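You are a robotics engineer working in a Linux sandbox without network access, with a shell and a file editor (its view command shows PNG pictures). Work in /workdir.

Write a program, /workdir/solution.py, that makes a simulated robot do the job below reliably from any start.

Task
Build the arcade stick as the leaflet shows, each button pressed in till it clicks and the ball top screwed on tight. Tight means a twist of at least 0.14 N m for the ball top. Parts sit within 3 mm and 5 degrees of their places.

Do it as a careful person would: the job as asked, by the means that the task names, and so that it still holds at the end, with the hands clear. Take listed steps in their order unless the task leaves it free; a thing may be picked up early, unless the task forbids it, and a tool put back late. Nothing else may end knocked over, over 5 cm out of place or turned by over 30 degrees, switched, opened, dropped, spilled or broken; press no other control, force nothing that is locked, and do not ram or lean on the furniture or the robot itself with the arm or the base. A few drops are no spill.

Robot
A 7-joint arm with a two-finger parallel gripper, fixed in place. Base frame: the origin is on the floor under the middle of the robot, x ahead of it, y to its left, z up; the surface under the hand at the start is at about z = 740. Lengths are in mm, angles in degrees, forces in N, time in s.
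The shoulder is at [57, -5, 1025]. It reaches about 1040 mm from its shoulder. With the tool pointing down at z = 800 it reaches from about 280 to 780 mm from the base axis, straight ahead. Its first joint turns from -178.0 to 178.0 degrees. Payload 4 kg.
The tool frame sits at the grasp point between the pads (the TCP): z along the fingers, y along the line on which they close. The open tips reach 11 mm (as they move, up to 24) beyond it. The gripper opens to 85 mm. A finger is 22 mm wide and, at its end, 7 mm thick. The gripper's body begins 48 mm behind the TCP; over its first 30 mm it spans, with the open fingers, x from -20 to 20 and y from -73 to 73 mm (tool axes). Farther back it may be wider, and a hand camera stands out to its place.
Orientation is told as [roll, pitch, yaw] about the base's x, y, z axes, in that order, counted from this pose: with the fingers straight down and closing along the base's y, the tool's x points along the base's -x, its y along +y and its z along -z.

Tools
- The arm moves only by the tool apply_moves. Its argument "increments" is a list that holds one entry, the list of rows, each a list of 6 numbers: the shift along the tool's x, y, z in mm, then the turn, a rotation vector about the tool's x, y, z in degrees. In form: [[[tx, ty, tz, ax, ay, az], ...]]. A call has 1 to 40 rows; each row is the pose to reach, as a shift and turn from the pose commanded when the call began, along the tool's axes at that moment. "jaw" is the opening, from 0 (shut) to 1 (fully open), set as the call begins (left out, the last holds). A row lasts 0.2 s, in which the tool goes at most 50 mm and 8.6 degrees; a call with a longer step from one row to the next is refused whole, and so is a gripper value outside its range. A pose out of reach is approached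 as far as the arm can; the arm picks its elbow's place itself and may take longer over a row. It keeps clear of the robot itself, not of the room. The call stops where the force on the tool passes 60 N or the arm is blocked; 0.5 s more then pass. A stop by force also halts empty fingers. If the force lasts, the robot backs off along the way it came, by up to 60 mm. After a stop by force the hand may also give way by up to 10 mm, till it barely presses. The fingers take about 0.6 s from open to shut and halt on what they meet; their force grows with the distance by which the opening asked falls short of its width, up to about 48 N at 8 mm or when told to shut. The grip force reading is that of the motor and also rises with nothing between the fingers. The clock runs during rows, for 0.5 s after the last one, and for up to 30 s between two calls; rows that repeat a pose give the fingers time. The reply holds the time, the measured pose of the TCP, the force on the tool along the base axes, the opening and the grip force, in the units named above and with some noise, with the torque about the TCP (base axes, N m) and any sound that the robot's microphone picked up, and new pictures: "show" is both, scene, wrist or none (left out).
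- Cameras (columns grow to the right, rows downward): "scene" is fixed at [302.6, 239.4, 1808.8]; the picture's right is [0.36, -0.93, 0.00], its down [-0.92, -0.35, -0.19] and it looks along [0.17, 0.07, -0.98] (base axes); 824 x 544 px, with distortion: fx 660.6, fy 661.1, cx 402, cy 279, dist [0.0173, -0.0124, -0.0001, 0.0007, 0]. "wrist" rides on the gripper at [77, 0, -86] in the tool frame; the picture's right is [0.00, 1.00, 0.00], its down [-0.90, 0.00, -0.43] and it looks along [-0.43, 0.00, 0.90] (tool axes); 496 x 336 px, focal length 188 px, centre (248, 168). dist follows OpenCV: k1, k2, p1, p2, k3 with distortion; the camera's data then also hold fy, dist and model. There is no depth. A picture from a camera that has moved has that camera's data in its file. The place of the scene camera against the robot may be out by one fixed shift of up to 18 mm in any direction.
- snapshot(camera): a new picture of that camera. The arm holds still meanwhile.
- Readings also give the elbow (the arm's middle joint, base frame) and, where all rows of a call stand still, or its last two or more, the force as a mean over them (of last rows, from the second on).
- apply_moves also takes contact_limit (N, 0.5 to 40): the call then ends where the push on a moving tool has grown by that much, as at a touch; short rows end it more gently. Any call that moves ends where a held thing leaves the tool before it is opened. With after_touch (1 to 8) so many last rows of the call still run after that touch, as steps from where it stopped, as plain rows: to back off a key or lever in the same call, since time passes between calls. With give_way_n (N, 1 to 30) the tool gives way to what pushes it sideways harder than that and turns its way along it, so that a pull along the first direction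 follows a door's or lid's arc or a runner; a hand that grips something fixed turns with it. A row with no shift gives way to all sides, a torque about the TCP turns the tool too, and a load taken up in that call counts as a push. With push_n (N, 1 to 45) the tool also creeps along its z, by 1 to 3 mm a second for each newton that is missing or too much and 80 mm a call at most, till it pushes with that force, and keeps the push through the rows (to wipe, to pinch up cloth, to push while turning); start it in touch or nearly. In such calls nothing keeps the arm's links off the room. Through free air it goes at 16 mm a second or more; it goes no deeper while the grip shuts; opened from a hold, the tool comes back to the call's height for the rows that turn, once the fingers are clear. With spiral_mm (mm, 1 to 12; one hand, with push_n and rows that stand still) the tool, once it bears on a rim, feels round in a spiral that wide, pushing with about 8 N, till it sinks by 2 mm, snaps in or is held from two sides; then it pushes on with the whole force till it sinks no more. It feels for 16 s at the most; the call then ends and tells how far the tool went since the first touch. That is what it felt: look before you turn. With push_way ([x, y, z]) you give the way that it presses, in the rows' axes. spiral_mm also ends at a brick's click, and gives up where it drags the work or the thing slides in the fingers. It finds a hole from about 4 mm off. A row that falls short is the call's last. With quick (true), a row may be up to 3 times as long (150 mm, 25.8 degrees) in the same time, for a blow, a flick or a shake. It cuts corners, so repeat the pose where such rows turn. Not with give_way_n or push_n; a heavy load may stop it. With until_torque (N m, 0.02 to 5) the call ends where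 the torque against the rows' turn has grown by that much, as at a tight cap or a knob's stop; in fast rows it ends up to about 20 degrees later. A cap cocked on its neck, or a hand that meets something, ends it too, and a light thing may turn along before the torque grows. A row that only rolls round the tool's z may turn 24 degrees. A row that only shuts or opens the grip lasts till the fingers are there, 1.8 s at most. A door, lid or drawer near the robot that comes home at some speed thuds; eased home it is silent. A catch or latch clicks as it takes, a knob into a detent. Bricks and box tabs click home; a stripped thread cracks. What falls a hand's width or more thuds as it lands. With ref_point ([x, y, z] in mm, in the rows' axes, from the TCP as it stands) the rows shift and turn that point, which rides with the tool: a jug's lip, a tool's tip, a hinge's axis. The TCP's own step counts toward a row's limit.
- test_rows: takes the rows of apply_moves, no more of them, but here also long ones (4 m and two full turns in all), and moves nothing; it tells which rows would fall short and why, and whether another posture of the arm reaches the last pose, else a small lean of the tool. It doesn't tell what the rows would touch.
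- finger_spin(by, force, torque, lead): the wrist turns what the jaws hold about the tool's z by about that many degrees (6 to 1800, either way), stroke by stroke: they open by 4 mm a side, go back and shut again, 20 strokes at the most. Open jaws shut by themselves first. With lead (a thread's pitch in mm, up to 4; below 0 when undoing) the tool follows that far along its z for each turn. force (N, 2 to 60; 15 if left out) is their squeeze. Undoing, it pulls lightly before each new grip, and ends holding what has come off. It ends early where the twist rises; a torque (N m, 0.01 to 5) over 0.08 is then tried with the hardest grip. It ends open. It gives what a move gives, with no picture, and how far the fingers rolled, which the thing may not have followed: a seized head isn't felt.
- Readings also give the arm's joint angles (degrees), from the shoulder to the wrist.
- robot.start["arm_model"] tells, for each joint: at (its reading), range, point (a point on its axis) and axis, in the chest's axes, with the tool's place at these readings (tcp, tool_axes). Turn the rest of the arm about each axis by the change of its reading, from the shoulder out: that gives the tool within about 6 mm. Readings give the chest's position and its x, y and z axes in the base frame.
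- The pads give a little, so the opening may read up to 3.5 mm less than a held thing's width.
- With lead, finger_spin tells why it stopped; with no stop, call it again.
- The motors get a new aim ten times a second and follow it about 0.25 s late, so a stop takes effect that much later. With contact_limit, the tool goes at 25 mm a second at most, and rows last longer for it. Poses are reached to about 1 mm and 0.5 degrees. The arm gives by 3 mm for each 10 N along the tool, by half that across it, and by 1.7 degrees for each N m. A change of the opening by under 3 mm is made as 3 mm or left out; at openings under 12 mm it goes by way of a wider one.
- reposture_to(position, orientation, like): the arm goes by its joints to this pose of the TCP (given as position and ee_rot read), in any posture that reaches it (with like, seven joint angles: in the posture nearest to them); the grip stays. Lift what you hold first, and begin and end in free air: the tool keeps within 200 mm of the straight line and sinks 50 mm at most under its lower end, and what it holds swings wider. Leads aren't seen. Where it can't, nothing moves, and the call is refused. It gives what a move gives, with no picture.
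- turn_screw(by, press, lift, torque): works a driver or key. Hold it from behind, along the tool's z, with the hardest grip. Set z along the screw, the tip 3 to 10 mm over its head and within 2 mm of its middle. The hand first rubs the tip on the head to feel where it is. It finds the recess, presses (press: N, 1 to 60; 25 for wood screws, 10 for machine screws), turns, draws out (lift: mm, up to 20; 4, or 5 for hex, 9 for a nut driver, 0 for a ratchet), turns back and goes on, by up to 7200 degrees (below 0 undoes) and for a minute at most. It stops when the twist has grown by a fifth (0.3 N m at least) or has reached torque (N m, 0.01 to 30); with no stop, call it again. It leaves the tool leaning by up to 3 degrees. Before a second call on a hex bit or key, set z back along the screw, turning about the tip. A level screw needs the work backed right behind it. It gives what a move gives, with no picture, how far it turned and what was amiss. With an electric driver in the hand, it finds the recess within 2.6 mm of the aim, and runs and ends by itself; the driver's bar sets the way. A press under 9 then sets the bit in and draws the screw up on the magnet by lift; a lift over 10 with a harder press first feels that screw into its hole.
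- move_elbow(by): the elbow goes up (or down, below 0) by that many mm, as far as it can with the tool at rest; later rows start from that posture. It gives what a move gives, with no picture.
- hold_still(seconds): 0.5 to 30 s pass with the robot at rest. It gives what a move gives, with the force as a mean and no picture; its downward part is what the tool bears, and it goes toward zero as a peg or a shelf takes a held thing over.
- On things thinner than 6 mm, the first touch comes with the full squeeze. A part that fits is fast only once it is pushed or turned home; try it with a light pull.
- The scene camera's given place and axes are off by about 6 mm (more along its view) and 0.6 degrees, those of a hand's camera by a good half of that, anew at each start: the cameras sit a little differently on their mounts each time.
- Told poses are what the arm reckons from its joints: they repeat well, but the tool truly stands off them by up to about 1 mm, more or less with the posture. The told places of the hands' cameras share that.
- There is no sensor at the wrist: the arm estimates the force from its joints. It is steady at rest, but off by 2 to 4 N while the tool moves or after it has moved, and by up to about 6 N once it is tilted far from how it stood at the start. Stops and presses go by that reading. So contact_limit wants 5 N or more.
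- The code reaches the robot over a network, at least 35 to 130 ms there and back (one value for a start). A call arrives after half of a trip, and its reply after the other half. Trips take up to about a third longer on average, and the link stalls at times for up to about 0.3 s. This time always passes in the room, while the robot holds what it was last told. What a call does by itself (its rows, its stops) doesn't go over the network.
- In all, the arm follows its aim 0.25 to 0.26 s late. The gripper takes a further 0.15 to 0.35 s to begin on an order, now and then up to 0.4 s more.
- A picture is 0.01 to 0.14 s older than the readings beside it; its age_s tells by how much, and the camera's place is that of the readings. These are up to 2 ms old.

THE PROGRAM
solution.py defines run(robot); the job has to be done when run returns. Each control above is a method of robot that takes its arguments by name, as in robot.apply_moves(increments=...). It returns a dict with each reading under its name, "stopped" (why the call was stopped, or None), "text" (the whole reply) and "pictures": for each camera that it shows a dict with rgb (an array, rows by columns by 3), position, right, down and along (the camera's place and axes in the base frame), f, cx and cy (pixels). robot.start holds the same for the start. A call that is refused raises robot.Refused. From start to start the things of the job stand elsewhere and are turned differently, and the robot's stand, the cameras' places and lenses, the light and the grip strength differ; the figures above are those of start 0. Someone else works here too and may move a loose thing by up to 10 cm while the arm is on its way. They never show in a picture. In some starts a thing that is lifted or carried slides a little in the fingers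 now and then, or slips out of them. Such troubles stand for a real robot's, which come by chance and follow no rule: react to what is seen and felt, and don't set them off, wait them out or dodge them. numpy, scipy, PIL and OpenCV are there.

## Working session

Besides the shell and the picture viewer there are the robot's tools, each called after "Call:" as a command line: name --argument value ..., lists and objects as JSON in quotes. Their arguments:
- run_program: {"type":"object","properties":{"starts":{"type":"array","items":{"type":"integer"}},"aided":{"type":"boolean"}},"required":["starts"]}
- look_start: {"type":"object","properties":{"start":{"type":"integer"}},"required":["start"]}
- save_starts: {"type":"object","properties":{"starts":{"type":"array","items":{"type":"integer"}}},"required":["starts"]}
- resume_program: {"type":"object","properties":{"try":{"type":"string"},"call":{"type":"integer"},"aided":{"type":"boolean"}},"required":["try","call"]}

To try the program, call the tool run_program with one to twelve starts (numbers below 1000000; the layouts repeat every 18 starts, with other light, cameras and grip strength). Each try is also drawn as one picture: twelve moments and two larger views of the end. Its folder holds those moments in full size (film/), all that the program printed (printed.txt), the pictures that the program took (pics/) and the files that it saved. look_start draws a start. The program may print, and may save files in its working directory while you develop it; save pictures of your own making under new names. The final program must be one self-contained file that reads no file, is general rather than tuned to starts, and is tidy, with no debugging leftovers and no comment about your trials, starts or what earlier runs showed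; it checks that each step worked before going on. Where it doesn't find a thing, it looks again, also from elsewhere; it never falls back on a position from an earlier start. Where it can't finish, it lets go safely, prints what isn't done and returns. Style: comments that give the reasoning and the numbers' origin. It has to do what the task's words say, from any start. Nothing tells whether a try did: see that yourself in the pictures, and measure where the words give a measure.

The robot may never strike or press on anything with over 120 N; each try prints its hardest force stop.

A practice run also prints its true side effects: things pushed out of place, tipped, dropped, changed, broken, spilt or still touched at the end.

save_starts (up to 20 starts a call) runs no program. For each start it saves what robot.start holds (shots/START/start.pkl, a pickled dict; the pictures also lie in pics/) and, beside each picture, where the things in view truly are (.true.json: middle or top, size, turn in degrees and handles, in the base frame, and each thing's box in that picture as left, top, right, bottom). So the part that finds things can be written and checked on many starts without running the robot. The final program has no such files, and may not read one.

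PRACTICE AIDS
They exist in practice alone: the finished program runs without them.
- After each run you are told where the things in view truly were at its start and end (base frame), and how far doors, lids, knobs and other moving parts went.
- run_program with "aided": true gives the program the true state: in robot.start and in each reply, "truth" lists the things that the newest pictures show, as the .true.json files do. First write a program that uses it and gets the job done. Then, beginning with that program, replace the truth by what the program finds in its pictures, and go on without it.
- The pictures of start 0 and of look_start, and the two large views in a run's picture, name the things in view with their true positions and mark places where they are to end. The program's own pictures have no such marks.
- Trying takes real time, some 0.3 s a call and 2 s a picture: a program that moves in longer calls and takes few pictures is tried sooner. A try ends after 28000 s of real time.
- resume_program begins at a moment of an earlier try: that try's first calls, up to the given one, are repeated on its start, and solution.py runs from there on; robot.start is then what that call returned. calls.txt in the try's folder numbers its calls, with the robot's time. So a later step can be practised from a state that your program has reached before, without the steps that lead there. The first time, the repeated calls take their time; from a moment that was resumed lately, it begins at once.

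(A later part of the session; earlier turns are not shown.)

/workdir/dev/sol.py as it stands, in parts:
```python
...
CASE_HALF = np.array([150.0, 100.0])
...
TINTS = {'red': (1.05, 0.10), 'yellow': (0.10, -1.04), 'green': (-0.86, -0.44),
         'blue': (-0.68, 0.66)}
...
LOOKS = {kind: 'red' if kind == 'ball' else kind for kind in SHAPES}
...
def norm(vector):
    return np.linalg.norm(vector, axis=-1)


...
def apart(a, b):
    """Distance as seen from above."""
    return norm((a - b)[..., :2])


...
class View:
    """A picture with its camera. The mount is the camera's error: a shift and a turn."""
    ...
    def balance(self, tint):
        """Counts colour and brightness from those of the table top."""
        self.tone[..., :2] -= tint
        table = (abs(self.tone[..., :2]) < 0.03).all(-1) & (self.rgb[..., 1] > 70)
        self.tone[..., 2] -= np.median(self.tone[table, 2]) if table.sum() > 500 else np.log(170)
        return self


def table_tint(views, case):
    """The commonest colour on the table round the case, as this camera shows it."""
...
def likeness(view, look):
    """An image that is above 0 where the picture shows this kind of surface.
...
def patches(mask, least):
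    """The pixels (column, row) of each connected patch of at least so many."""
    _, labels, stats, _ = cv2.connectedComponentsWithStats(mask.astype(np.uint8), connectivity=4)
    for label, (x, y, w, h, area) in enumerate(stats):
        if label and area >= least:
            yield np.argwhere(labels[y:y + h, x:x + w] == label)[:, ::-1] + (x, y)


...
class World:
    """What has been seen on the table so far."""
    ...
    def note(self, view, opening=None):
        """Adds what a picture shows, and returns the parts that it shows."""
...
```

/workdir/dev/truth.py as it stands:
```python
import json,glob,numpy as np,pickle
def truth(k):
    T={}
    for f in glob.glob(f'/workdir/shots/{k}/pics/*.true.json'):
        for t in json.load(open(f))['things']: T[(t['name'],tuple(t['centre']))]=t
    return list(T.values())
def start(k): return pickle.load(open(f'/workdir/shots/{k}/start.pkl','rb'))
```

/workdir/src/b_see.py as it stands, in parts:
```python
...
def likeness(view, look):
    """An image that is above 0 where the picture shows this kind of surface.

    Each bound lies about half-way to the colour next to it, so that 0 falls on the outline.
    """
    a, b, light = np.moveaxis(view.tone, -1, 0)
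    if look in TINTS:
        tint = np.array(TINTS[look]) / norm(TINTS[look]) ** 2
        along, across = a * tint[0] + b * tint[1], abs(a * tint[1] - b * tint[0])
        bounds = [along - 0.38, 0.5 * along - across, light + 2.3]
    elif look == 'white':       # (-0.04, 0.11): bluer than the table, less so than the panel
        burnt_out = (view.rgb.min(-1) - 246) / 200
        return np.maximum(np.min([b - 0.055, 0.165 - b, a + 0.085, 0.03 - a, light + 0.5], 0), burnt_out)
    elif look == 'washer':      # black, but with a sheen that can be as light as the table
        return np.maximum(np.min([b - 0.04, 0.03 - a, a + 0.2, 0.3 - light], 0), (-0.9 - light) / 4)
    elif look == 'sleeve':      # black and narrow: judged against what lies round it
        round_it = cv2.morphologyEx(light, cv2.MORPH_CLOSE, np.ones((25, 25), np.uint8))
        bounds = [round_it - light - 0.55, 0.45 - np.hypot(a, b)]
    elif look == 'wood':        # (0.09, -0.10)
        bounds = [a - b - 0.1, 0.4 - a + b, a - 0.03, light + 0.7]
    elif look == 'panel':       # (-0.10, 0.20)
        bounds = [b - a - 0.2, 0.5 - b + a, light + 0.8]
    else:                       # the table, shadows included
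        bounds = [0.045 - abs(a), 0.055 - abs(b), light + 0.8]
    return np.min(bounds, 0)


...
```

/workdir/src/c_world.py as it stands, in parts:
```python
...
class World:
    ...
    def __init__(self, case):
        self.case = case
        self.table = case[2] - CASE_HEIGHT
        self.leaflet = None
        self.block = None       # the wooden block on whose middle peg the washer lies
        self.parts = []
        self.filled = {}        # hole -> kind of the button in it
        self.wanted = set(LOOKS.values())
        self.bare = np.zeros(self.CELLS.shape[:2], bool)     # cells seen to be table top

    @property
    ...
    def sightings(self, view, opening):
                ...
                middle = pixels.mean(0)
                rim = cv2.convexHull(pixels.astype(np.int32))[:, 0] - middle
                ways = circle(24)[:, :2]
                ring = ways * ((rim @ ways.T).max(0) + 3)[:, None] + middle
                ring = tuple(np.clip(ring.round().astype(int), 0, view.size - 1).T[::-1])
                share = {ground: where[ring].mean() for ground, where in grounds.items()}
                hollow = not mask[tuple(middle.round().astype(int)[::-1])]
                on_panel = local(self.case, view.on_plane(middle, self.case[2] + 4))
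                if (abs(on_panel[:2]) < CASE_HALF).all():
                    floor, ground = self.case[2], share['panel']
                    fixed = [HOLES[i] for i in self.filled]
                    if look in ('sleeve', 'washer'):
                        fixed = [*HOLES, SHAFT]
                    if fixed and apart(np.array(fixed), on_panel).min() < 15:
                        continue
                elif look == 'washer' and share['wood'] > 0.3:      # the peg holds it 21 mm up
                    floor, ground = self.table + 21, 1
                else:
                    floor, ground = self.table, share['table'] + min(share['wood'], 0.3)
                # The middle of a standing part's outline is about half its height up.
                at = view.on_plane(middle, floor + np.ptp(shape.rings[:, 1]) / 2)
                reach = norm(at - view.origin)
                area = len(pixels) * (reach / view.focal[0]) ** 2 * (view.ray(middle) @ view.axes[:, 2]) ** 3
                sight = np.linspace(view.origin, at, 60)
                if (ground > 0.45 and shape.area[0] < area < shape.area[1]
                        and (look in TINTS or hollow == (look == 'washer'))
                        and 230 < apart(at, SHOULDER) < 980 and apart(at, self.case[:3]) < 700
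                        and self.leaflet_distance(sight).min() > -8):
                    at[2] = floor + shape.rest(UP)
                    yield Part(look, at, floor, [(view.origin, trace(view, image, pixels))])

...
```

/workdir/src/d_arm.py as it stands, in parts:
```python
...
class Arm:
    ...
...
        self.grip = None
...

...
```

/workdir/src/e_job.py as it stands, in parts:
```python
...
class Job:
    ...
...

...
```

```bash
        if self.grip is not None and self.opening < self.grip - 7:
            self.grip = None
            raise Mishap('the part slipped out of the fingers')
        return reply

    def follow(self, poses, opening=None, show=None, **options):
        """Runs through the poses. Returns whether a touch, where one was asked for, ended it."""
        if opening is not None:
            options['jaw'] = float(min(opening / FULL_OPENING, 1))
        shift, slew = np.zeros(3), np.eye(3)
        while poses:
            # Twenty rows turn by less than half a circle, so their rotation vectors stay in line.
            batch, poses = poses[:20], poses[20:]
            rows = [np.r_[(at - self.at) @ self.axes, turn_vector(self.axes.T @ axes)] for at, axes in batch]
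            rows[0] = rows[0] / max(1, norm(rows[0][:3]) / 49, norm(rows[0][3:]) / 8.5)
            if show and not poses:
                options['show'] = show
            self.take(self.robot.apply_moves(increments=[np.array(rows).tolist()], **options))
            if self.reply['stopped']:
                if 'contact_limit' in options or 'push_n' in options:
                    return True
                raise Mishap(f'the arm was stopped: {self.reply["stopped"]}')
        return False

    def go(self, pose, stride=35, **options):
        return self.follow(route(self.pose, pose, stride), **options)

    def rise(self, by):
        self.go((self.at + by * UP, self.axes), 20)

    def stay(self, rows, **options):
        return self.follow([self.pose] * rows, **options)

    def settle(self, pose, **options):
        """Goes to a pose in free air, and once more by what the joints fell short."""
        self.go(pose, 15, **options)
        if norm(pose[0] - self.at) > 0.45:
            self.go(pose, 15)

    def feel(self, pose, limit=7):
        """Goes slowly toward a pose; returns whether it met something on the way."""
        return self.go(pose, 3, contact_limit=limit)

    def push(self, force, **options):
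        self.stay(4, push_n=force, push_way=(-UP @ self.axes).tolist(), **options)

    def open(self, opening):
        self.grip = None
        self.stay(4, opening=opening)

    def reposture(self, point):
        """Brings the elbow up and the wrist to the middle of its range, as strain() assumes."""
        angle = float(azimuth(point))
        self.take(self.robot.reposture_to(position=point.tolist(), orientation=[0, 0, angle - 180],
                                          like=[angle, 30, 0, 80, 0, 70, 0]))


E
cat > src/e_job.py <<'E'
# ---------------------------------------------------------------------------- the job

TWISTS = range(-135, 136, 15)
ATTEMPTS = 6
BALL_TORQUE = 0.2       # 0.14 N m are asked for; the rest allows for the noise of the reading


@dataclass
class Held:
    """A part in the fingers: its gripping place and its axis in the tool frame."""
    kind: str
    at: np.ndarray
    axis: np.ndarray

    def poses(self, target, up=None):
        """Hand poses that bring the part to the target with its axis, or the given way, up."""
        axes = swing(self.axis if up is None else up, UP)
        return [(target - spin(yaw) @ axes @ self.at, spin(yaw) @ axes) for yaw in range(0, 360, 15)]


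class Job:
    def __init__(self, robot):
        self.robot = robot
        self.arm = Arm(robot)
        self.world = None
        self.held = None
        self.mount = np.zeros(6)
        self.tints = {}
        self.ball = None        # the ball's place and axis when it was last known

    # ---- planning and travelling

    def body(self, opening):
        """The points of the hand and of what it holds, in the tool frame."""
        points = hand_points(opening)
        if self.held:
            rings = SHAPES[self.held.kind].rings
            rims = (rings[:, :1, None] * circle(12) + rings[:, 1:, None] * UP).reshape(-1, 3)
            points = np.r_[points, rims @ swing(UP, self.held.axis).T + self.held.at]
        return points

    def best(self, poses, points, ignoring=None, room=12):
        """The cost of the easiest of the poses that leaves the points room, and that pose."""
        least, choice = np.inf, None
        for cost, pose in sorted(((strain(pose), pose) for pose in poses), key=lambda pair: pair[0]):
            if cost < least:
                gap = self.world.clearance(points @ pose[1].T + pose[0], ignoring)
                cost += (max(room - gap, 0) / 4) ** 2 + 25 * max(3 - gap, 0) if gap > -1 else np.inf
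                if cost < least:
                    least, choice = cost, pose
        return least, choice

    def travel(self, goal, opening=None, show=None):
        """Goes up, across and down to a pose, no higher than it has to."""
        points = self.body(max(self.arm.opening, opening or 0))
        ends = (self.arm.pose, goal)
        needed = min(15, *(self.world.clearance(points @ axes.T + at) - 1 for at, axes in ends))
        for height in self.world.table + np.arange(30, 360, 10):
            up, over = ((np.r_[at[:2], max(at[2], height)], axes) for at, axes in ends)
            across = route(up, over, 35)
            if all(self.world.clearance(points @ axes.T + at) > max(needed, 6)
                   for at, axes in route(up, over, 12)):
                break
        # A repeated row at each corner keeps the arm from cutting it.
        poses = route(self.arm.pose, up, 25) + [up] if up[0][2] > self.arm.at[2] else []
        poses += across + [over] + (route(over, goal, 25) if over[0][2] > goal[0][2] else [])
        self.arm.follow(poses + [goal], opening, show)
        if norm(goal[0] - self.arm.at) > 15:
            raise Mishap('the arm fell short of a pose')

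    def view(self):
        view = View(self.arm.reply['pictures']['wrist'], self.mount)
        return view.balance(self.tints['wrist']) if self.tints else view

    def vantage(self, target, distance, twists=TWISTS, lean=0):
        """A pose with the target that far beyond the TCP, leaning outward as much as need be."""
        points = hand_points(FULL_OPENING)
        outward = np.cross(spin(azimuth(target))[:, 0], UP)
        for extra, farther in sorted(product(range(0, 56, 8), range(0, 161, 20)), key=lambda e: e[0] + e[1] / 3):
            turns = [turn(extra * outward) @ tool_axes(target, twist, lean) for twist in twists]
            cost, pose = self.best([(target - (distance + farther) * axes[:, 2], axes) for axes in turns],
                                   points, room=22)
            if cost < 4:
                return pose
        return None

    def look_at(self, target, distance, twists=TWISTS, lean=0):
        """A hand picture of a place; None if the arm can't get there."""
        pose = self.vantage(target, distance, twists, lean)
        if pose is None:
            return None
        self.travel(pose, FULL_OPENING, 'wrist')
        return self.view()

    # ---- finding the case and the leaflet

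    def scene(self, picture=None):
        """A scene picture, shifted so that the case stands where the hand camera has it."""
        view = View(picture or self.robot.snapshot(camera='scene')['pictures']['scene'])
        if 'scene' not in self.tints:
            self.tints['scene'] = table_tint([view], self.world.case)
        case = find_case(view.balance(self.tints['scene']), self.world.case[2])
        if case is not None and apart(case[:3], self.world.case[:3]) < 40:
            view.origin = view.origin + self.world.case[:3] - case[:3]
        return view

    def first_sight_of_case(self):
        pictures, angle = self.robot.start['pictures'], azimuth(self.arm.at)
        for offset in (0, 45, -45, 90, -90, None):
            for camera in ('wrist', 'scene'):
                case = find_case(View(pictures[camera]), TABLE_GUESS + CASE_HEIGHT)
                if case is not None:
                    return case
            if offset is not None:      # the arm may hide it from one camera and miss it with the other
                self.arm.reposture(SHOULDER + spin(angle + offset) @ (430, 0, 30))
                self.arm.stay(2, show='both')
                pictures = self.arm.reply['pictures']
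        raise Unfinished('the case is nowhere to be seen')

    def calibrate(self):
        """Finds the case and the error of the hand camera's mount."""
        self.world = World(self.first_sight_of_case())
        self.arm.reposture(SHOULDER + spin(azimuth(self.world.case)) @ (430, 0, -25))
        for _ in range(3):
            views, cases = [], []
            # Twists tell the camera's sideways error from the case's place, leans its height.
            for twist, lean, spot in ((0, 25, (20, 0)), (-70, 0, (10, 0)), (0, -12, (45, 15)),
                                      (70, 0, (45, 15)), (0, 0, (-10, 0))):
                target = place(self.world.case, (*spot, 0))
                view = self.look_at(target - 30 * tool_axes(target, twist)[:, 0], 85, [twist], lean)
                case = view and find_case(view, self.world.case[2])
                if case is not None:
                    views.append(view)
                    cases.append(case)
                    self.world.case = case
            if len(views) >= 4:
                mount, case, misfit = calibrate(views, cases)
                if misfit < 0.4:        # a good fit leaves some 0.15 pixels
                    self.mount, self.world = mount, World(case)
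                    self.tints['wrist'] = table_tint(views, case)
                    return [view.balance(self.tints['wrist']) for view in views]
        raise Unfinished('the hand camera could not be calibrated on the case')

    def find_case_again(self):
        """Finds the case anew when it is not where it was."""
        for distance, twist in ((170, 0), (240, 60), (240, -60)):
            pose = self.vantage(self.world.case[:3], distance, [twist])
            if pose is not None:
                self.travel(pose, show='wrist')
                case = find_case(self.view(), self.world.case[2])
                if case is None:
                    case = find_case(self.scene(), self.world.case[2])
                if case is not None:
                    self.world.case = case
                    return
        raise Mishap('the case is not to be seen')

    def read_leaflet(self):
        """Finds the leaflet, which the hand has to keep clear of, and reads the colours from it."""
        middle = self.world.case[:3]
        for side in (None, None, 0, -25, 25):
            if side is None:
                first = 'scene' not in self.tints
                view = self.scene(self.robot.start['pictures']['scene'] if first else None)
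            else:
                view = self.look_at(SHOULDER + spin(side) @ (middle - SHOULDER), 260, [0], 30)
            leaflet, fit = find_leaflet(view, self.world.case) if view else (None, 0)
            if fit < 0.7:
                continue
            self.world.leaflet = leaflet
            view = self.look_at(on_sheet(leaflet, (30, 45)), 170, [-15, 0, 15], 32)
            leaflet, fit = find_leaflet(view, self.world.case, leaflet) if view else (None, 0)
            if fit > 0.7:
                self.world.leaflet = leaflet
                colours = read_colours(view, leaflet)
                if colours:
                    return colours
        raise Unfinished('the leaflet could not be read')

    # ---- finding a part

    def search(self):
        """Looks over the table bit by bit: with the scene camera, then from the hand."""
        self.world.note(self.scene())
        yield
        angles = azimuth(self.world.case) + np.array([-54, -36, -18, 0, 18, 36, 54])
        stations = [SHOULDER * (1, 1, 0) + spin(angle) @ (reach, 0, self.world.table)
                    for angle in angles for reach in (400, 580, 760)]
        while stations:
            stations.sort(key=lambda station: apart(station, self.arm.at))
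            view = self.look_at(stations.pop(0), 170, [-30, 0, 30])
            if view:
                self.world.note(view, self.arm.opening)
                if len(stations) % 7 == 6:      # the arm now hides another part of the table
                    self.world.note(self.scene())
                yield

    def seen_near(self, view, part, within):
        """The nearest sighting in a hand picture that may be this part, or None."""
        seen = [other for other in self.world.note(view, self.arm.opening)
                if other.look == part.look and apart(other.at, part.at) < within]
        return min(seen, key=lambda other: apart(other.at, part.at), default=None)

    def examine(self, rough):
        """Looks at a sighting from close by, from more sides if its shape is in doubt."""
        part, twists = None, TWISTS
        for views in range(1, 4):
            view = self.look_at((part or rough).at, 70, twists)
            if view is None:
                break
            twist = posture(self.arm.pose)[3]
            twists = [other for other in twists if abs(other - twist) > 55]
            seen = self.seen_near(view, part or rough, 12 if part else 35)
            if seen is None:
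                if part is None and rough.look != 'sleeve' or views > 1:
                    break               # only the black sleeve can merge with what is behind it
                continue
            seen.outlines = (part.outlines if part else []) + seen.outlines
            part = seen
            misfit, lead = fit_part(part)
            if misfit < 0.5 and lead > 0.2 and (part.axis[2] > 0.9 or views > 1):
                break
        spot = (part or rough).at
        self.world.parts = [old for old in self.world.parts if old is not rough and apart(old.at, spot) > 15]
        if part is None or misfit > 1.3:
            return None
        self.world.parts.append(part)
        return part

    def locate(self, kind):
        """A part of this kind, freshly measured."""
        search, tried = self.search(), []
        while True:
            hopefuls = [part for part in self.world.parts
                        if part.look == LOOKS[kind] and part.kind in (kind, None)
                        and sum(apart(part.at, spot) < 15 for spot in tried) < 2]
            if not hopefuls:
                if next(search, 'over') == 'over':
                    raise Mishap(f'no {kind} part is to be seen')
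                continue
            rough = min(hopefuls, key=lambda part: (part.kind is None, apart(part.at, self.world.case[:3])))
            tried.append(rough.at)
            part = self.examine(rough)
            if part and part.kind == kind:
                return part

    def ball_axis(self, ball):
        """Which way the ball's top points: away from its hole, or up if no side shows one."""
        if self.ball is not None and apart(ball.at, self.ball[0]) < 14:
            # Since it was last known it can only have rolled, by as much as it has moved.
            axis = turn(np.degrees(np.cross(UP, ball.at - self.ball[0]) / 17.5)) @ self.ball[1]
            return UP if angle_between(axis, UP) < 22 else axis
        found = []
        for twist in (-135, -45, 45, 135):
            view = self.look_at(ball.at + 30 * tool_axes(ball.at, twist)[:, 0], 45,
                                [twist, twist * 5 / 6, twist * 2 / 3])
            if view:
                way, clarity = find_thread(view, ball.at)
                if clarity > 0.3:
                    found.append(way * clarity * (way @ unit(view.origin - ball.at)) ** 2)
        return -unit(np.sum(found, 0)) if found else UP

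    # ---- gripping and setting down

    def grip_for(self, part, axes):
        """How the part would sit in a hand turned this way, with the tips clear of the ground."""
        shape, slant, steep = part.shape, abs(axes[2, 0]), -axes[2, 2]
        on_peg = part.kind == 'washer' and 15 < part.floor - self.world.table < 30
        room = part.at[2] - part.floor + 9 * on_peg - 2.5
        # A low part is taken by the lower corner of a leaning finger.
        aside = np.clip(HALF_FINGER - (room - 3 * steep) / slant, 0, 6) if slant > 0.1 else 0
        bite = np.clip((room - (HALF_FINGER - aside) * slant) / steep, 0.7, shape.bite)
        at = np.array([-np.sign(axes[2, 0]) * aside, 0, fingertip(shape.width) - bite])
        return Held(part.kind, at, part.axis @ axes)

    def plan_grip(self, part, turns, then):
        """The hand's axes that are best for gripping the part and for what is then done with it."""
        wide, narrow = (hand_points(part.shape.width + extra) for extra in (14, 6))
        least, choice = np.inf, None
        for axes in sorted(turns, key=lambda axes: axes[2, 2]):
            held = self.grip_for(part, axes)
            cost = (angle_between(axes[:, 2], -UP) / 25) ** 2
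            pose = (part.at - axes @ held.at, axes)
            if cost < least and strain((pose[0] + 45 * UP, axes)) < np.inf:
                cost += self.best([pose], wide, part)[0]
                if cost < least:
                    cost += self.best(then(held, axes), narrow, part)[0]
                    if cost < least:
                        least, choice = cost, axes
        return choice

    def grip(self, part, axes):
        """Takes the part, after one more look in case it has been moved."""
        held, width = self.grip_for(part, axes), part.shape.width
        self.travel((part.at - axes @ held.at + 45 * UP, axes), 70, 'wrist')
        seen = self.seen_near(self.view(), part, 12)
        if seen is None and part.kind != 'sleeve':
            self.world.parts = [other for other in self.world.parts if other is not part]
            raise Mishap(f'the {part.kind} part is no longer where it was')
        if seen is not None:
            seen.at, seen.kind, seen.axis = part.at, part.kind, part.axis
            refit_place(seen)
            if apart(seen.at, part.at) > 5:
                raise Mishap(f'the {part.kind} part has moved')
            part.at = seen.at
        goal = part.at - axes @ held.at
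        self.arm.settle((goal + 35 * UP, axes), opening=width + 14)
        self.arm.feel((goal, axes), 9)
        if self.arm.at[2] > goal[2] + 2.5:
            raise Mishap(f'the fingers met something on the way down to the {part.kind} part')
        self.arm.settle((np.r_[goal[:2], self.arm.at[2]], axes))
        self.arm.stay(5, opening=0)
        self.world.parts = [other for other in self.world.parts if apart(other.at, part.at) > 15]
        if not -4 < self.arm.opening - width < 2.5:
            self.arm.open(width + 14)
            self.world.parts.append(Part(part.look, part.at, part.floor, part.outlines))
            raise Mishap(f'the fingers missed the {part.kind} part')
        # The fingers centre it between them; along them it stays where it stood.
        self.held = Held(part.kind, (part.at - self.arm.at) @ self.arm.axes * (1, 0, 1), part.axis @ self.arm.axes)
        self.arm.grip = self.arm.opening
        self.arm.rise(20)

    def let_go(self, by=10):
        self.held = None
        self.arm.open(self.arm.opening + by)
        self.arm.rise(30)

    def put_down(self, spot, up):
        """Sets the held part down on the table with this way of the tool frame up."""
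        held, shape = self.held, SHAPES[self.held.kind]
        target = spot + shape.rest(swing(up, UP) @ held.axis) * UP
        _, pose = self.best(held.poses(target, up), hand_points(shape.width + 10))
        if pose is None:
            raise Mishap('there is no way to set the part down')
        self.travel((pose[0] + 25 * UP, pose[1]))
        self.arm.feel((pose[0] - 8 * UP, pose[1]), 5)
        at, axis = self.arm.at + self.arm.axes @ held.at, self.arm.axes @ held.axis
        self.world.parts.append(Part(LOOKS[held.kind], at, self.world.table, [(at + 200 * UP, None)], held.kind))
        if held.kind == 'ball' and self.ball is not None:
            self.ball = at, axis
        self.let_go()

    def set_aside(self, part, raising):
        """Moves a part to a clear spot, with its axis raised by this angle if that can be done."""
        hinge = unit(np.cross(part.axis, UP))
        spots = self.world.clear_spots(part)[:200:40]
        # To raise it the fingers have to close along the hinge of that turn.
        along = [spin(heading(hinge) + side) @ POINTING_DOWN @ turn((0, lean, 0))
                 for side in (-90, 90) for lean in range(-55, 56, 5)]
        anyhow = [tool_axes(part.at, twist, lean) for twist in TWISTS for lean in range(-30, 51, 10)]
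        round_or_standing = part.kind == 'ball' or part.axis[2] > 0.9
        choices = [(raising, along)] * (raising > 0) + [(0, anyhow if round_or_standing else along)]
        for (angle, turns), spot in product(choices, spots):
            up = turn(-angle * hinge) @ UP
            target = spot + part.shape.rest(turn(angle * hinge) @ part.axis) * UP
            axes = self.plan_grip(part, turns, lambda held, axes: held.poses(target, up @ axes))
            if axes is not None:
                self.grip(part, axes)
                return self.put_down(spot, up @ axes)
        raise Mishap(f'the {part.kind} part lies where it can not be gripped')

    def fetch(self, kind, spot, height):
        """Grips a part so that it can be put in upright at this spot and height on the case."""
        for _ in range(7):
            part = self.locate(kind)
            if kind == 'ball':
                if apart(part.at, SHOULDER) > 680:      # too far out to be seen from all sides
                    self.ball = None
                    self.set_aside(part, 0)
                    continue
                part.axis = self.ball_axis(part)
                self.ball = part.at, part.axis
            tilt = angle_between(part.axis, UP)
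            if tilt > 20:
                # A button rests on its side; the ball also at tilts of about 54 and 104 degrees.
                rests = (0, 54, 104) if kind == 'ball' else (0, 84)
                self.set_aside(part, tilt - max(rest for rest in rests if rest < tilt - 18))
                continue
            # The wrist has to spin the ball about its thread, so that is gripped straight.
            leans = [0] if kind == 'ball' else range(-20, 21, 5)
            target = place(self.world.case, spot + height * UP)
            axes = self.plan_grip(part, [tool_axes(part.at, t, lean) for t, lean in product(TWISTS, leans)],
                                  lambda held, _: held.poses(target))
            if axes is not None:
                return self.grip(part, axes)
            self.set_aside(part, 0)
        raise Mishap(f'the {kind} part could not be made ready')

    # ---- putting in

    def line_up(self, spot, entry, seat):
        """Carries the held part over a spot on the case, which is measured on the way.

        Entry and seat are the heights of its gripping place over the panel as it enters and as
        it is let go. Returns the hand's axes.
        """
        points = hand_points(self.arm.opening + 6)
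        for _ in range(3):
            _, pose = self.best(self.held.poses(place(self.world.case, spot + seat * UP)), points)
            if pose is None:
                raise Mishap('the place on the case is out of reach')
            # Short of the spot by this much, the part does not hide it from the camera.
            at = pose[0] + (entry - seat + 14) * UP - 25 * unit(pose[1][:, 0] * (1, 1, 0))
            while self.world.clearance(self.body(self.arm.opening) @ pose[1].T + at) < 6:
                at = at + 5 * UP
            self.travel((at, pose[1]), show='wrist')
            view = self.view()
            case = track_case(view, self.world.case, self.world.empty, spot, True)
            if case is not None:
                self.world.case = case
                return pose[1]
            self.find_case_again()
        raise Mishap('the place on the case could not be measured')

    def put_in(self, spot, mouth, depth, enough):
        """Lowers the held part by a depth past the mouth of its place, or by enough at least."""
        entry = mouth + SHAPES[self.held.kind].rest(UP)
        for _ in range(3):
            axes = self.line_up(spot, entry, entry - depth)
            start = place(self.world.case, spot + entry * UP) - axes @ self.held.at
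            self.travel((start + 8 * UP, axes))
            self.arm.settle((start + 4 * UP, axes))
            self.arm.feel((start - depth * UP, axes), 8)
            if start[2] - self.arm.at[2] < enough:
                self.arm.push(9, spiral_mm=3)
            if start[2] - self.arm.at[2] >= enough:
                return
            self.arm.go((np.r_[self.arm.at[:2], start[2] + 18], self.arm.axes), 10)
        raise Mishap(f'the {self.held.kind} part does not go in')

    def tip_drop(self):
        """How far the lowest corner of the fingers lies under the held part's gripping place."""
        beyond = fingertip(self.arm.opening) - self.held.at[2]
        return max(-np.dot((side - self.held.at[0], 0, beyond), self.held.axis) for side in (-HALF_FINGER, HALF_FINGER))

    def shows_button(self, view, hole, kind):
        """Whether a picture shows this colour right over the hole and not round it."""
        flange = SHAPES[kind].width / 2
        rings = place(self.world.case, HOLES[hole] + 3 * UP + np.array([0.7 * flange, flange + 4])[:, None, None] * circle(24))
        inside, outside = (view.sample(likeness(view, kind), rings) > 0).mean(1)
        return inside > 0.8 and outside < 0.3

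    def press(self, hole):
        """Presses a button that sits in its hole till it clicks."""
        top = place(self.world.case, HOLES[hole] + SEATED_TOP * UP)
        twist = posture(self.arm.pose)[3]
        poses = [(top + HALF_FINGER * abs(axes[2, 0]) * UP - axes @ (-np.sign(axes[2, 0]) * 6, 0, fingertip(0)), axes)
                 for axes in [tool_axes(top, twist)]]
        finger = Held('none', fingertip(0) * UP, -UP)
        for lean in range(0, 31, 5):
            axes = [tool_axes(top, t, lean) for t in (twist, 0)]
            # A leaning finger presses with its lower edge, so that edge goes over the middle.
            edge = np.array([-min(lean, 9), 0, fingertip(0)])
            poses = [(top - a @ edge, a) for a in axes]
            poses = [pose for pose in poses if strain((pose[0] + 25 * UP, pose[1])) < np.inf
                     and self.world.clearance(hand_points(0) @ pose[1].T + pose[0] + 10 * UP) > 5]
            if poses:
                break
        else:
            raise Mishap('the button is out of reach')
        at, axes = poses[0]
        self.travel((at + 24 * UP, axes))
        self.arm.stay(3, opening=0)
        self.arm.settle((at + 20 * UP, axes))
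        if not self.arm.feel((at - 4 * UP, axes)):
            raise Mishap('there is no button in the hole')
        if self.arm.at[2] > at[2] + 15:
            raise Mishap('the button stands on the panel')
        for force in (25, 35, 45):
            if not self.arm.clicked:
                self.arm.push(force)
        if not self.arm.clicked:        # the last few newtons, short of the arm's own stop at 60
            self.arm.stay(1)
            self.arm.go((self.arm.at - 4 * UP, self.arm.axes), 1, contact_limit=10)
        self.arm.rise(55)               # the arm gives under the press, by up to half of this
        if not self.arm.clicked:
            raise Mishap('the button did not click')

    def mount_button(self, hole, kind, again):
        sits = False
        if again:
            view = self.look_at(place(self.world.case, HOLES[hole]), 80)
            sits = view and self.shows_button(view, hole, kind)
        if not sits:
            self.fetch(kind, HOLES[hole], 13)
            self.arm.clicked = False
            # The tips stop short of the buttons next to it; it drops the rest of the way.
            depth = max(SHAPES[kind].rest(UP) - self.tip_drop() - 8, 4.5)
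            self.put_in(HOLES[hole], 0, depth, 3)
            self.let_go(6)
        spot = place(self.world.case, HOLES[hole])
        self.world.parts = [part for part in self.world.parts if apart(part.at, spot) > 15]
        self.press(hole)
        self.world.filled[hole] = kind

    def mount_ring(self, kind, again):
        """Threads the sleeve or the washer onto the shaft."""
        rest = SHAPES[kind].rest(UP)
        self.fetch(kind, SHAFT, rest + 8)
        depth = STUD_TOP - max(self.tip_drop() + 2.5 - rest, 1.5)
        self.put_in(SHAFT, STUD_TOP, depth, depth - 6)
        self.let_go()
        self.arm.rise(20)
        self.world.wanted.discard(kind)

    def mount_ball(self, again):
        self.fetch('ball', SHAFT, BALL_SEAT + 5)
        self.put_in(SHAFT, STUD_TOP, 6, 1.5)
        self.held, self.arm.grip = None, None
        for _ in range(6):
            self.arm.take(self.robot.finger_spin(by=1800, force=20, torque=BALL_TORQUE, lead=1.0))
            if 'torque' in str(self.arm.reply['stopped']):
                break
        self.arm.rise(45)

    # ---- the whole

    def recover(self):
        """After a mishap: hand empty and off everything."""
        lost = self.held if self.arm.grip is None else None
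        if lost:
            at = self.arm.at + self.arm.axes @ lost.at
            self.held, self.ball = None, None
            at[2] = self.world.table + 15
            self.world.parts.append(Part(LOOKS[lost.kind], at, self.world.table, [(at + 2000 * UP, None)], lost.kind))
        self.arm.rise(40)
        if self.held:
            here = Part(LOOKS[self.held.kind], self.arm.at, self.world.table, [])
            self.put_down(self.world.clear_spots(here)[0], self.held.axis)

    def attempt(self, name, step, *arguments):
        for number in range(ATTEMPTS):
            try:
                if number:
                    self.recover()
                return step(*arguments, again=number > 0)
            except (Mishap, self.robot.Refused) as trouble:
                print(f'{name}: {trouble}')
        raise Unfinished(f'{name} failed {ATTEMPTS} times')

    def build(self):
        views = self.calibrate()
        colours = self.read_leaflet()
        self.world.note(self.scene(self.robot.start['pictures']['scene']))
        for view in views:
            self.world.note(view, FULL_OPENING)
        self.world.note(self.scene())
        for hole, kind in enumerate(['white'] * 3 + colours):
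            self.attempt(f'button {hole + 1} ({kind})', self.mount_button, hole, kind)
        for kind in ('sleeve', 'washer'):
            self.attempt(kind, self.mount_ring, kind)
        self.attempt('ball', self.mount_ball)
        self.arm.rise(40)


def run(robot):
    job = Job(robot)
    try:
        job.build()
        print('The arcade stick is built.')
    except (Unfinished, Mishap, robot.Refused) as trouble:
        print(f'Not finished: {trouble}')
E
python - <<'E'
s=open('/workdir/src/b_see.py').read()
s=s.replace('''def find_thread(''','''def refit_place(part):
    """Sets the place of a part whose kind and axis are known by its outline."""
    def misses(x):
        return np.r_[outline_misses(part, part.shape, np.r_[x[:2], part.at[2]], part.axis, x[2]), 3 * x[2]]

    part.at = np.r_[least_squares(misses, [*part.at[:2], 0], loss='soft_l1', f_scale=0.4).x[:2], part.at[2]]


def find_thread(''')
open('/workdir/src/b_see.py','w').write(s)
E
cat > dev/mk.sh <<'E'
#!/bin/sh
cd /workdir; cat src/a_head.py src/b_see.py src/c_world.py src/d_arm.py src/e_job.py > dev/sol.py
cat dev/sol.py "$@" > solution.py
python -c "import ast;ast.parse(open('/workdir/solution.py').read())"
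E
chmod +x dev/mk.sh; dev/mk.sh
cat > dev/t1.py <<'E'
import sys,time; sys.path.insert(0,'/workdir/dev')
from sol import *
from truth import *
np.set_printoptions(precision=2,suppress=True,linewidth=200)
N={'ball top':'red','shaft sleeve':'sleeve','dust washer':'washer'}
for k in map(int,sys.argv[1:]):
    s=start(k); T=truth(k); c=[t for t in T if 'case' in t['name']][0]; case=np.array([*c['centre'][:2],791.,c['yaw']])
    out=f'{k}: '; t0=time.time()
    for cam in ('wrist','scene'):
        v=View(s['pictures'][cam]); f=find_case(v,792); out+=f"{cam[0]} {None if f is None else (f-case)[[0,1,3]].round()} "
    w=World(case); v.balance(table_tint([v],case))
    if f is not None: v.origin=v.origin+case[:3]*(1,1,0)-f[:3]*(1,1,0)
    L,fit=find_leaflet(v,case); w.leaflet=L; col=read_colours(v,L)
    out+=f"L{L[[0,1,3]].round()} {fit:.2f} {''.join(x[0] for x in col) if col else None} "
    seen=w.note(v); vis={tuple(t['centre']) for t in json.load(open(f'/workdir/shots/{k}/pics/000_scene.true.json'))['things']}
    used=[];err=[]
    for t in T:
        n=N.get(t['name'],t['name'].split()[0])
        if n not in SHAPES: continue
        m=[p for p in w.parts if p.look==n and apart(p.at,np.array(t['centre']))<35]
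        if m: used+=m; err.append(apart(m[0].at,np.array(t['centre'])))
        elif tuple(t['centre']) in vis: out+=f"MISS {n} "
    out+=f"err {max(err):.0f} "+' '.join(f"FALSE {p.look}{v.pixel(p.at).round()}" for p in w.parts if p not in used)+(' noblock' if w.block is None else '')
    print(out,f'{time.time()-t0:.1f}s')
E
(python dev/t1.py $(seq 0 26) > /tmp/a.txt 2>&1 &  python dev/t1.py $(seq 27 53) > /tmp/b.txt 2>&1; wait); cat /tmp/a.txt /tmp/b.txt | sed 's/\. / /g; s/  */ /g'
```

```text
0: w [-2 -2 0.] s [ 7 -0 -0.] L[596 611 44.] 0.94 rygbgbry err 10 FALSE sleeve[604 248.] 2.9s
1: w [-1 -1 0.] s [ 7 27 -0.] L[638 702 54.] 0.93 rygbgbry MISS red err 7 FALSE sleeve[365 212.] FALSE sleeve[216 264.] FALSE sleeve[459 355.] FALSE sleeve[403 359.] FALSE sleeve[315 367.] FALSE sleeve[426 436.] FALSE washer[169 329.] 2.8s
2: w [-9 -3 -1.] s [-16 12 1.] L[495 658 53.] 0.94 rygbgbry MISS white err 9 FALSE sleeve[295 240.] 2.7s
3: w None s [ 13 -11 -0.] L[680 404 46.] 0.93 rygbgbry MISS red err 4 FALSE sleeve[370 105.] FALSE sleeve[306 139.] FALSE sleeve[462 208.] FALSE sleeve[473 214.] 2.7s
4: w [ 1 -0 -1.] s [ 8 -1 -0.] L[649 550 49.] 0.95 rygbgbry MISS washer MISS white err 9 FALSE sleeve[253 224.] FALSE sleeve[745 394.] FALSE white[274 231.] noblock 2.7s
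5: w None s [ 3 -21 -1.] L[661 595 55.] 0.95 rygbgbry MISS red err 13 FALSE sleeve[510 324.] FALSE washer[287 409.] 2.7s
6: w [ 3 0 -0.] s [-26 -12 0.] L[721 499 51.] 0.95 rygbgbry MISS yellow MISS green MISS blue MISS blue err 9 2.8s
7: w [-0 3 0.] s [-8 3 -0.] L[633 482 43.] 0.94 rygbgbry MISS red err 6 FALSE washer[245 486.] 2.7s
8: w [0 6 0.] s [-7 3 0.] L[ 735 -118 -7.] 0.94 rygbgbry err 5 FALSE sleeve[200 45.] FALSE sleeve[354 270.] FALSE sleeve[368 276.] FALSE sleeve[393 288.] FALSE sleeve[415 298.] 2.7s
9: w [-6 -1 0.] s [19 -7 -1.] L[674 520 53.] 0.94 rygbgbry MISS white MISS red err 9 FALSE sleeve[380 111.] FALSE sleeve[219 197.] FALSE sleeve[299 229.] FALSE sleeve[326 324.] 2.6s
10: w [-4 -4 0.] s [-9 2 0.] L[686 639 47.] 0.95 rygbgbry err 5 FALSE sleeve[281 481.] 2.6s
11: w [-10 1 -0.] s [-14 -7 -0.] L[516 512 49.] 0.93 rygbgbry err 3 FALSE sleeve[197 104.] FALSE sleeve[268 128.] FALSE sleeve[235 135.] 2.8s
12: w [ 3 -10 0.] s [-9 2 0.] L[657 540 36.] 0.95 rygbgbry err 4 FALSE sleeve[588 216.] FALSE sleeve[459 281.] 2.7s
13: w None s [-11 16 0.] L[757 555 52.] 0.94 rygbgbry err 9 FALSE sleeve[240 134.] FALSE sleeve[282 183.] 2.8s
14: w [-2 -0 0.] s [-9 0 0.] L[481 686 41.] 0.94 rygbgbry MISS washer err 10 FALSE sleeve[328 149.] 2.8s
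15: w [ 4 7 -0.] s [ 8 -18 -0.] L[707 560 41.] 0.94 rygbgbry MISS washer err 13 FALSE white[372 224.] noblock 2.8s
16: w [-5 2 -1.] s [ 6 9 -0.] L[591 648 33.] 0.94 rygbgbry err 6 FALSE sleeve[202 305.] 2.7s
17: w [-2 3 0.] s None L[587 606 34.] 0.95 rygbgbry MISS blue MISS yellow err 26 FALSE sleeve[371 237.] FALSE sleeve[356 250.] FALSE sleeve[389 258.] FALSE sleeve[343 265.] FALSE sleeve[378 266.] FALSE sleeve[331 338.] FALSE sleeve[384 353.] FALSE sleeve[373 365.] FALSE sleeve[362 376.] FALSE sleeve[350 388.] 2.8s
18: w [-6 -2 0.] s [ 8 5 -0.] L[598 614 43.] 0.94 rygbgbry MISS sleeve MISS red err 4 FALSE sleeve[475 316.] FALSE sleeve[453 356.] FALSE sleeve[295 375.] FALSE washer[132 259.] 2.7s
19: w None s [ 0 -17 0.] L[632 700 55.] 0.95 rygbgbry MISS red err 9 FALSE sleeve[407 202.] FALSE sleeve[264 221.] 2.7s
20: w [ 3 6 -0.] s [-1 4 1.] L[495 661 53.] 0.95 rygbgbry MISS white err 7 FALSE sleeve[181 211.] FALSE sleeve[293 231.] FALSE sleeve[493 265.] 2.6s
21: w [-4 1 0.] s [-17 -12 0.] L[682 401 46.] 0.94 None err 7 2.8s
22: w [-4 1 0.] s [-13 15 0.] L[647 553 49.] 0.95 rygbgbry err 5 FALSE sleeve[219 253.] FALSE sleeve[200 272.] FALSE sleeve[297 306.] FALSE sleeve[274 310.] FALSE sleeve[167 399.] 2.7s
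23: w [-1 -6 -1.] s [ 4 -3 -1.] L[666 602 55.] 0.94 rygbgbry MISS red err 7 FALSE sleeve[268 297.] FALSE sleeve[325 422.] FALSE washer[262 335.] 2.7s
24: w [-5 -2 -0.] s [-12 4 -0.] L[723 500 51.] 0.95 rygbgbry err 7 FALSE sleeve[485 244.] FALSE sleeve[288 275.] FALSE sleeve[149 324.] FALSE sleeve[791 379.] 2.7s
25: w [-2 -2 0.] s [ 2 -24 0.] L[630 491 44.] 0.94 rygbgbry MISS washer err 14 FALSE sleeve[213 212.] FALSE sleeve[230 245.] FALSE white[391 208.] 2.8s
26: w [-1 3 -0.] s [ 9 3 -0.] L[ 736 -123 -8.] 0.95 rygbgbry MISS red err 6 FALSE washer[367 153.] 2.7s
27: w [ 0 -6 0.] s [ 5 -7 0.] L[674 523 54.] 0.94 rygbgbry err 6 FALSE sleeve[187 227.] FALSE sleeve[667 372.] 2.9s
28: w [ 1 -1 1.] s [ 20 -10 0.] L[693 643 47.] 0.94 rygbgbry MISS red err 7 FALSE sleeve[229 272.] FALSE washer[250 415.] 2.7s
29: w [-1 0 0.] s [ 9 8 -0.] L[518 511 49.] 0.93 rygbgbry MISS green MISS red err 7 FALSE sleeve[573 222.] FALSE sleeve[210 257.] FALSE sleeve[180 289.] FALSE sleeve[107 289.] FALSE sleeve[159 311.] 2.8s
30: w [-4 0 0.] s [ 9 -2 0.] L[660 540 36.] 0.95 rygbgbry err 6 2.7s
31: w [-2 -3 -0.] s [-9 7 -1.] L[753 549 52.] 0.94 rygbgbry MISS green err 5 FALSE sleeve[277 217.] FALSE white[172 468.] 2.7s
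32: w [-1 -1 0.] s [ 8 -9 -0.] L[483 679 40.] 0.94 rygbgbry MISS washer err 3 FALSE sleeve[238 134.] FALSE sleeve[412 328.] noblock 2.7s
33: w [-8 -3 0.] s [ 6 12 -0.] L[707 554 41.] 0.95 rygbgbry err 3 FALSE sleeve[253 238.] 2.7s
34: w [-3 0 0.] s [-12 3 0.] L[587 645 34.] 0.94 rygbgbry MISS red err 11 FALSE sleeve[233 321.] FALSE washer[534 203.] 2.6s
35: w [ 1 -0 0.] s [15 -3 0.] L[611 599 34.] 0.94 rygbgbry err 6 FALSE sleeve[113 269.] FALSE sleeve[490 272.] FALSE sleeve[488 289.] FALSE sleeve[236 304.] FALSE sleeve[789 450.] 2.7s
36: w [-4 0 -0.] s [ 4 6 -1.] L[599 617 43.] 0.95 rygbgbry MISS sleeve MISS washer MISS white MISS red err 6 FALSE sleeve[356 307.] FALSE sleeve[377 318.] FALSE sleeve[392 326.] noblock 2.6s
37: w [-2 -5 0.] s [ 4 -8 0.] L[632 699 55.] 0.95 rygbgbry err 4 FALSE sleeve[454 242.] FALSE sleeve[302 260.] FALSE sleeve[368 403.] 2.6s
38: w [-9 -3 -0.] s [-5 -1 -0.] L[498 659 52.] 0.94 rygbgbry MISS blue MISS white err 4 FALSE sleeve[407 185.] FALSE sleeve[168 210.] FALSE sleeve[280 227.] FALSE sleeve[328 304.] FALSE sleeve[406 318.] FALSE sleeve[442 324.] 2.7s
39: w [-1 -3 0.] s [ 14 -14 0.] L[680 405 47.] 0.93 rygbgbry MISS washer MISS red MISS red err 5 FALSE sleeve[506 234.] noblock 2.6s
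40: w [ 2 -1 0.] s None L[635 547 49.] 0.94 rygbgbry MISS red MISS yellow err 14 FALSE sleeve[299 265.] FALSE sleeve[340 354.] FALSE sleeve[255 393.] 2.7s
41: w None s [-2 -5 -1.] L[663 599 55.] 0.94 rygbgbry err 8 FALSE sleeve[257 226.] FALSE sleeve[591 354.] 2.8s
42: w [-2 -2 -1.] s [-7 -9 -1.] L[723 498 51.] 0.94 rygbgbry err 10 FALSE sleeve[217 210.] FALSE sleeve[331 219.] FALSE sleeve[503 245.] FALSE sleeve[445 312.] FALSE sleeve[427 332.] FALSE sleeve[403 344.] 2.7s
43: w [-8 -2 -0.] s [-8 -4 -0.] L[632 485 44.] 0.94 rygbgbry err 4 FALSE sleeve[322 170.] FALSE sleeve[215 225.] FALSE white[332 204.] 2.7s
44: w [-1 -6 -0.] s [3 9 0.] L[ 737 -117 -8.] 0.93 rygbgbry err 6 FALSE sleeve[385 280.] FALSE white[399 164.] 2.7s
45: w [-12 0 0.] s [0 3 0.] L[671 524 54.] 0.95 rygbgbry MISS white err 6 FALSE sleeve[212 181.] 2.7s
46: w None s [-22 -6 -0.] L[687 636 46.] 0.93 rygbgbry err 8 2.7s
47: w [-3 -3 0.] s [-8 -9 0.] L[518 512 49.] 0.92 rygbgbry MISS green err 5 FALSE sleeve[470 262.] FALSE sleeve[652 262.] 2.7s
48: w [-1 -2 0.] s [ 8 -3 1.] L[658 540 36.] 0.95 None MISS blue MISS red err 6 2.8s
49: w [ 4 -7 0.] s [-1 -1 0.] L[755 553 53.] 0.94 rygbgbry err 7 2.8s
50: w [ 1 -4 -0.] s [-19 -16 1.] L[479 680 41.] 0.95 rygbgbry MISS sleeve err 6 FALSE sleeve[229 137.] FALSE sleeve[278 218.] FALSE sleeve[423 284.] FALSE sleeve[413 307.] FALSE sleeve[404 325.] 2.7s
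51: w [-4 -7 -0.] s [-11 2 0.] L[707 554 41.] 0.94 rygbgbry err 4 FALSE sleeve[259 242.] FALSE sleeve[127 290.] 2.6s
52: w [-2 -0 -0.] s [ 9 -10 0.] L[589 651 34.] 0.95 rygbgbry MISS white err 6 noblock 2.7s
53: w [2 0 0.] s [ 15 -21 0.] L[610 600 34.] 0.93 rygbgbry err 8 FALSE sleeve[189 144.] FALSE sleeve[209 193.] FALSE sleeve[246 223.] FALSE sleeve[295 238.] FALSE sleeve[265 248.] 2.8s
```

```bash
cd /workdir && python - <<'E'
import re
s=open('src/b_see.py').read()
s=s.replace("""        return np.maximum(np.min([b - 0.04, 0.03 - a, a + 0.2, 0.3 - light], 0), (-0.9 - light) / 4)""","""        black = np.minimum(-0.9 - light, 0.35 - np.hypot(a, b)) / 4
        return np.maximum(np.min([b - 0.04, 0.03 - a, a + 0.2, 0.35 - light], 0), black)""")
s=s.replace("0.45 - np.hypot(a, b)]","0.3 - np.hypot(a, b)]")
open('src/b_see.py','w').write(s)
s=open('src/c_world.py').read()
s=s.replace("""                sight = np.linspace""","""                if look == 'sleeve':        # shadows and seams are thinner and less black
                    stout = 4 * np.sqrt(np.linalg.eigvalsh(np.cov(pixels.T))[0]) * reach / view.focal[0]
                    if stout < 10 or np.percentile(view.tone[pixels[:, 1], pixels[:, 0], 2], 30) > -1.15:
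                        continue
                sight = np.linspace""")
s=s.replace("""                if (abs(on_panel[:2]) < CASE_HALF).all():
""","""                if (abs(on_panel[:2]) < CASE_HALF).all():
                    if look not in self.dropped:
                        continue
""")
s=s.replace("""        self.wanted = set(LOOKS.values())
""","""        self.wanted = set(LOOKS.values())
        self.dropped = set(TINTS)       # the looks that are also sought on the panel
""")
s=s.replace("""floor, ground = self.table, share['table'] + min(share['wood'], 0.3)""","""floor, ground = self.table, share['table'] + min(share['wood'], 0.25)""")
open('src/c_world.py','w').write(s)
s=open('src/e_job.py').read()
s=s.replace("""            self.held, self.ball = None, None
""","""            self.held, self.ball = None, None
            self.world.dropped.add(LOOKS[lost.kind])
""")
open('src/e_job.py','w').write(s)
E
dev/mk.sh; sed -i "s/out=f'{k}: '; /out=f'{k}: '; /; s/print(out,f'{time.time()-t0:.1f}s')/(('MISS' in out) or ('FALSE' in out) or 'nobl' in out) and print(k,out[out.index('L[')+20:])/" dev/t1.py
(python dev/t1.py $(seq 0 26) > /tmp/a.txt 2>&1 &  python dev/t1.py $(seq 27 53) > /tmp/b.txt 2>&1; wait); cat /tmp/a.txt /tmp/b.txt | sed 's/\. / /g; s/  */ /g; s/rygbgbry//'
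```

```text
0 94  MISS sleeve err 7 
2 94  MISS white err 9 
4 95  MISS washer MISS white err 11 FALSE sleeve[745 394.] noblock
6 95  MISS sleeve MISS yellow MISS green MISS blue MISS blue err 9 
7 94  err 6 FALSE sleeve[ 36 479.] FALSE sleeve[ 62 508.]
9 94  MISS sleeve MISS white err 10 
12 95  MISS sleeve err 4 FALSE sleeve[588 216.]
14 94  MISS washer err 10 
15 94  MISS washer err 13 noblock
17 95  MISS blue MISS yellow err 26 
18 94  MISS sleeve err 4 
20 95  MISS white err 7 
22 95  err 5 FALSE sleeve[166 399.]
24 95  err 7 FALSE sleeve[789 376.]
25 94  MISS washer err 13 
27 94  MISS sleeve err 6 
29 93  MISS green MISS red err 7 
30 95  MISS sleeve err 6 FALSE sleeve[ 89 498.]
31 94  MISS green err 5 FALSE white[172 468.]
32 94  MISS washer err 3 noblock
33 95  MISS sleeve err 3 FALSE sleeve[253 238.]
34 94  MISS sleeve err 9 FALSE sleeve[ 12 494.]
35 94  err 6 FALSE sleeve[ 17 225.] FALSE sleeve[789 450.]
36 95  MISS sleeve MISS washer MISS white MISS red err 6 noblock
38 94  MISS white err 4 
39 93  MISS washer MISS red err 5 noblock
40 94  MISS red MISS yellow err 14 
45 95  MISS white err 6 
46 93  err 8 FALSE sleeve[ 30 499.]
47 92  MISS green err 5 
48 95 None MISS blue MISS red err 6 
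50 95  MISS sleeve err 6 
51 94  err 4 FALSE sleeve[259 242.]
52 95  MISS white err 6 noblock
```

```bash
cd /workdir && cat > dev/t2.py <<'E'
import sys,time; sys.path.insert(0,'/workdir/dev')
from sol import *
from truth import *
np.set_printoptions(precision=2,suppress=True,linewidth=200)
tiles=[]
for k,name,look in [(k,'sleeve','sleeve') for k in (0,6,9,12,18,27,30,33,34,50)]+[(k,'washer','washer') for k in (14,15,25,32,39)]+[(k,'white','white') for k in (2,20,38,45,52)]:
    s=start(k); T=json.load(open(f'/workdir/shots/{k}/pics/000_scene.true.json'))['things']; c=[t for t in truth(k) if 'case' in t['name']][0]; case=np.array([*c['centre'][:2],791.,c['yaw']])
    v=View(s['pictures']['scene']); v.balance(table_tint([v],case)); im=likeness(v,look); w=World(case); seen=w.note(v)
    for t in T:
        if name in t['name']:
            if look=='white' and any(p.look=='white' and apart(p.at,np.array(t['centre']))<35 for p in seen): continue
            l,u,r,b=t['box']; x,y=(l+r)//2,(u+b)//2
            cut=lambda a:cv2.resize(cv2.copyMakeBorder(a,24,24,24,24,0)[y:y+48,x:x+48],None,fx=2,fy=2,interpolation=cv2.INTER_NEAREST)
            m=ndimage.binary_opening(im>0,np.ones((3,3)))
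            tiles.append(np.vstack([cut(v.rgb),cut(np.dstack([m*255.]*3))]))
            if look=='sleeve':
                for p in patches(m,10):
                    if norm(p.mean(0)-(x,y))<8: print(k,len(p),4*np.sqrt(np.linalg.eigvalsh(np.cov(p.T))[0])*norm(v.origin-t['centre'])/v.focal[0],np.percentile(v.tone[p[:,1],p[:,0],2],30))
cv2.imwrite('dev/s.png',np.hstack(tiles)[...,::-1].clip(0,255).astype(np.uint8))
E
python dev/t2.py
```

```text
0 184 18.113887786045275 -1.0362108
6 78 14.683473316366658 -1.1497345
9 50 12.505731375367866 -1.1397511
12 58 14.827904900325613 -1.1127263
27 62 12.652799031099894 -1.1303282
30 55 15.13513070578983 -1.0198991
33 64 12.440413962781156 -1.0640124
34 110 13.392350609775578 -1.1254716Traceback (most recent call last):
  File "/workdir/dev/t2.py", line 12, in <module>
    l,u,r,b=t['box']; x,y=(l+r)//2,(u+b)//2
            ~^^^^^^^
KeyError: 'box'
```

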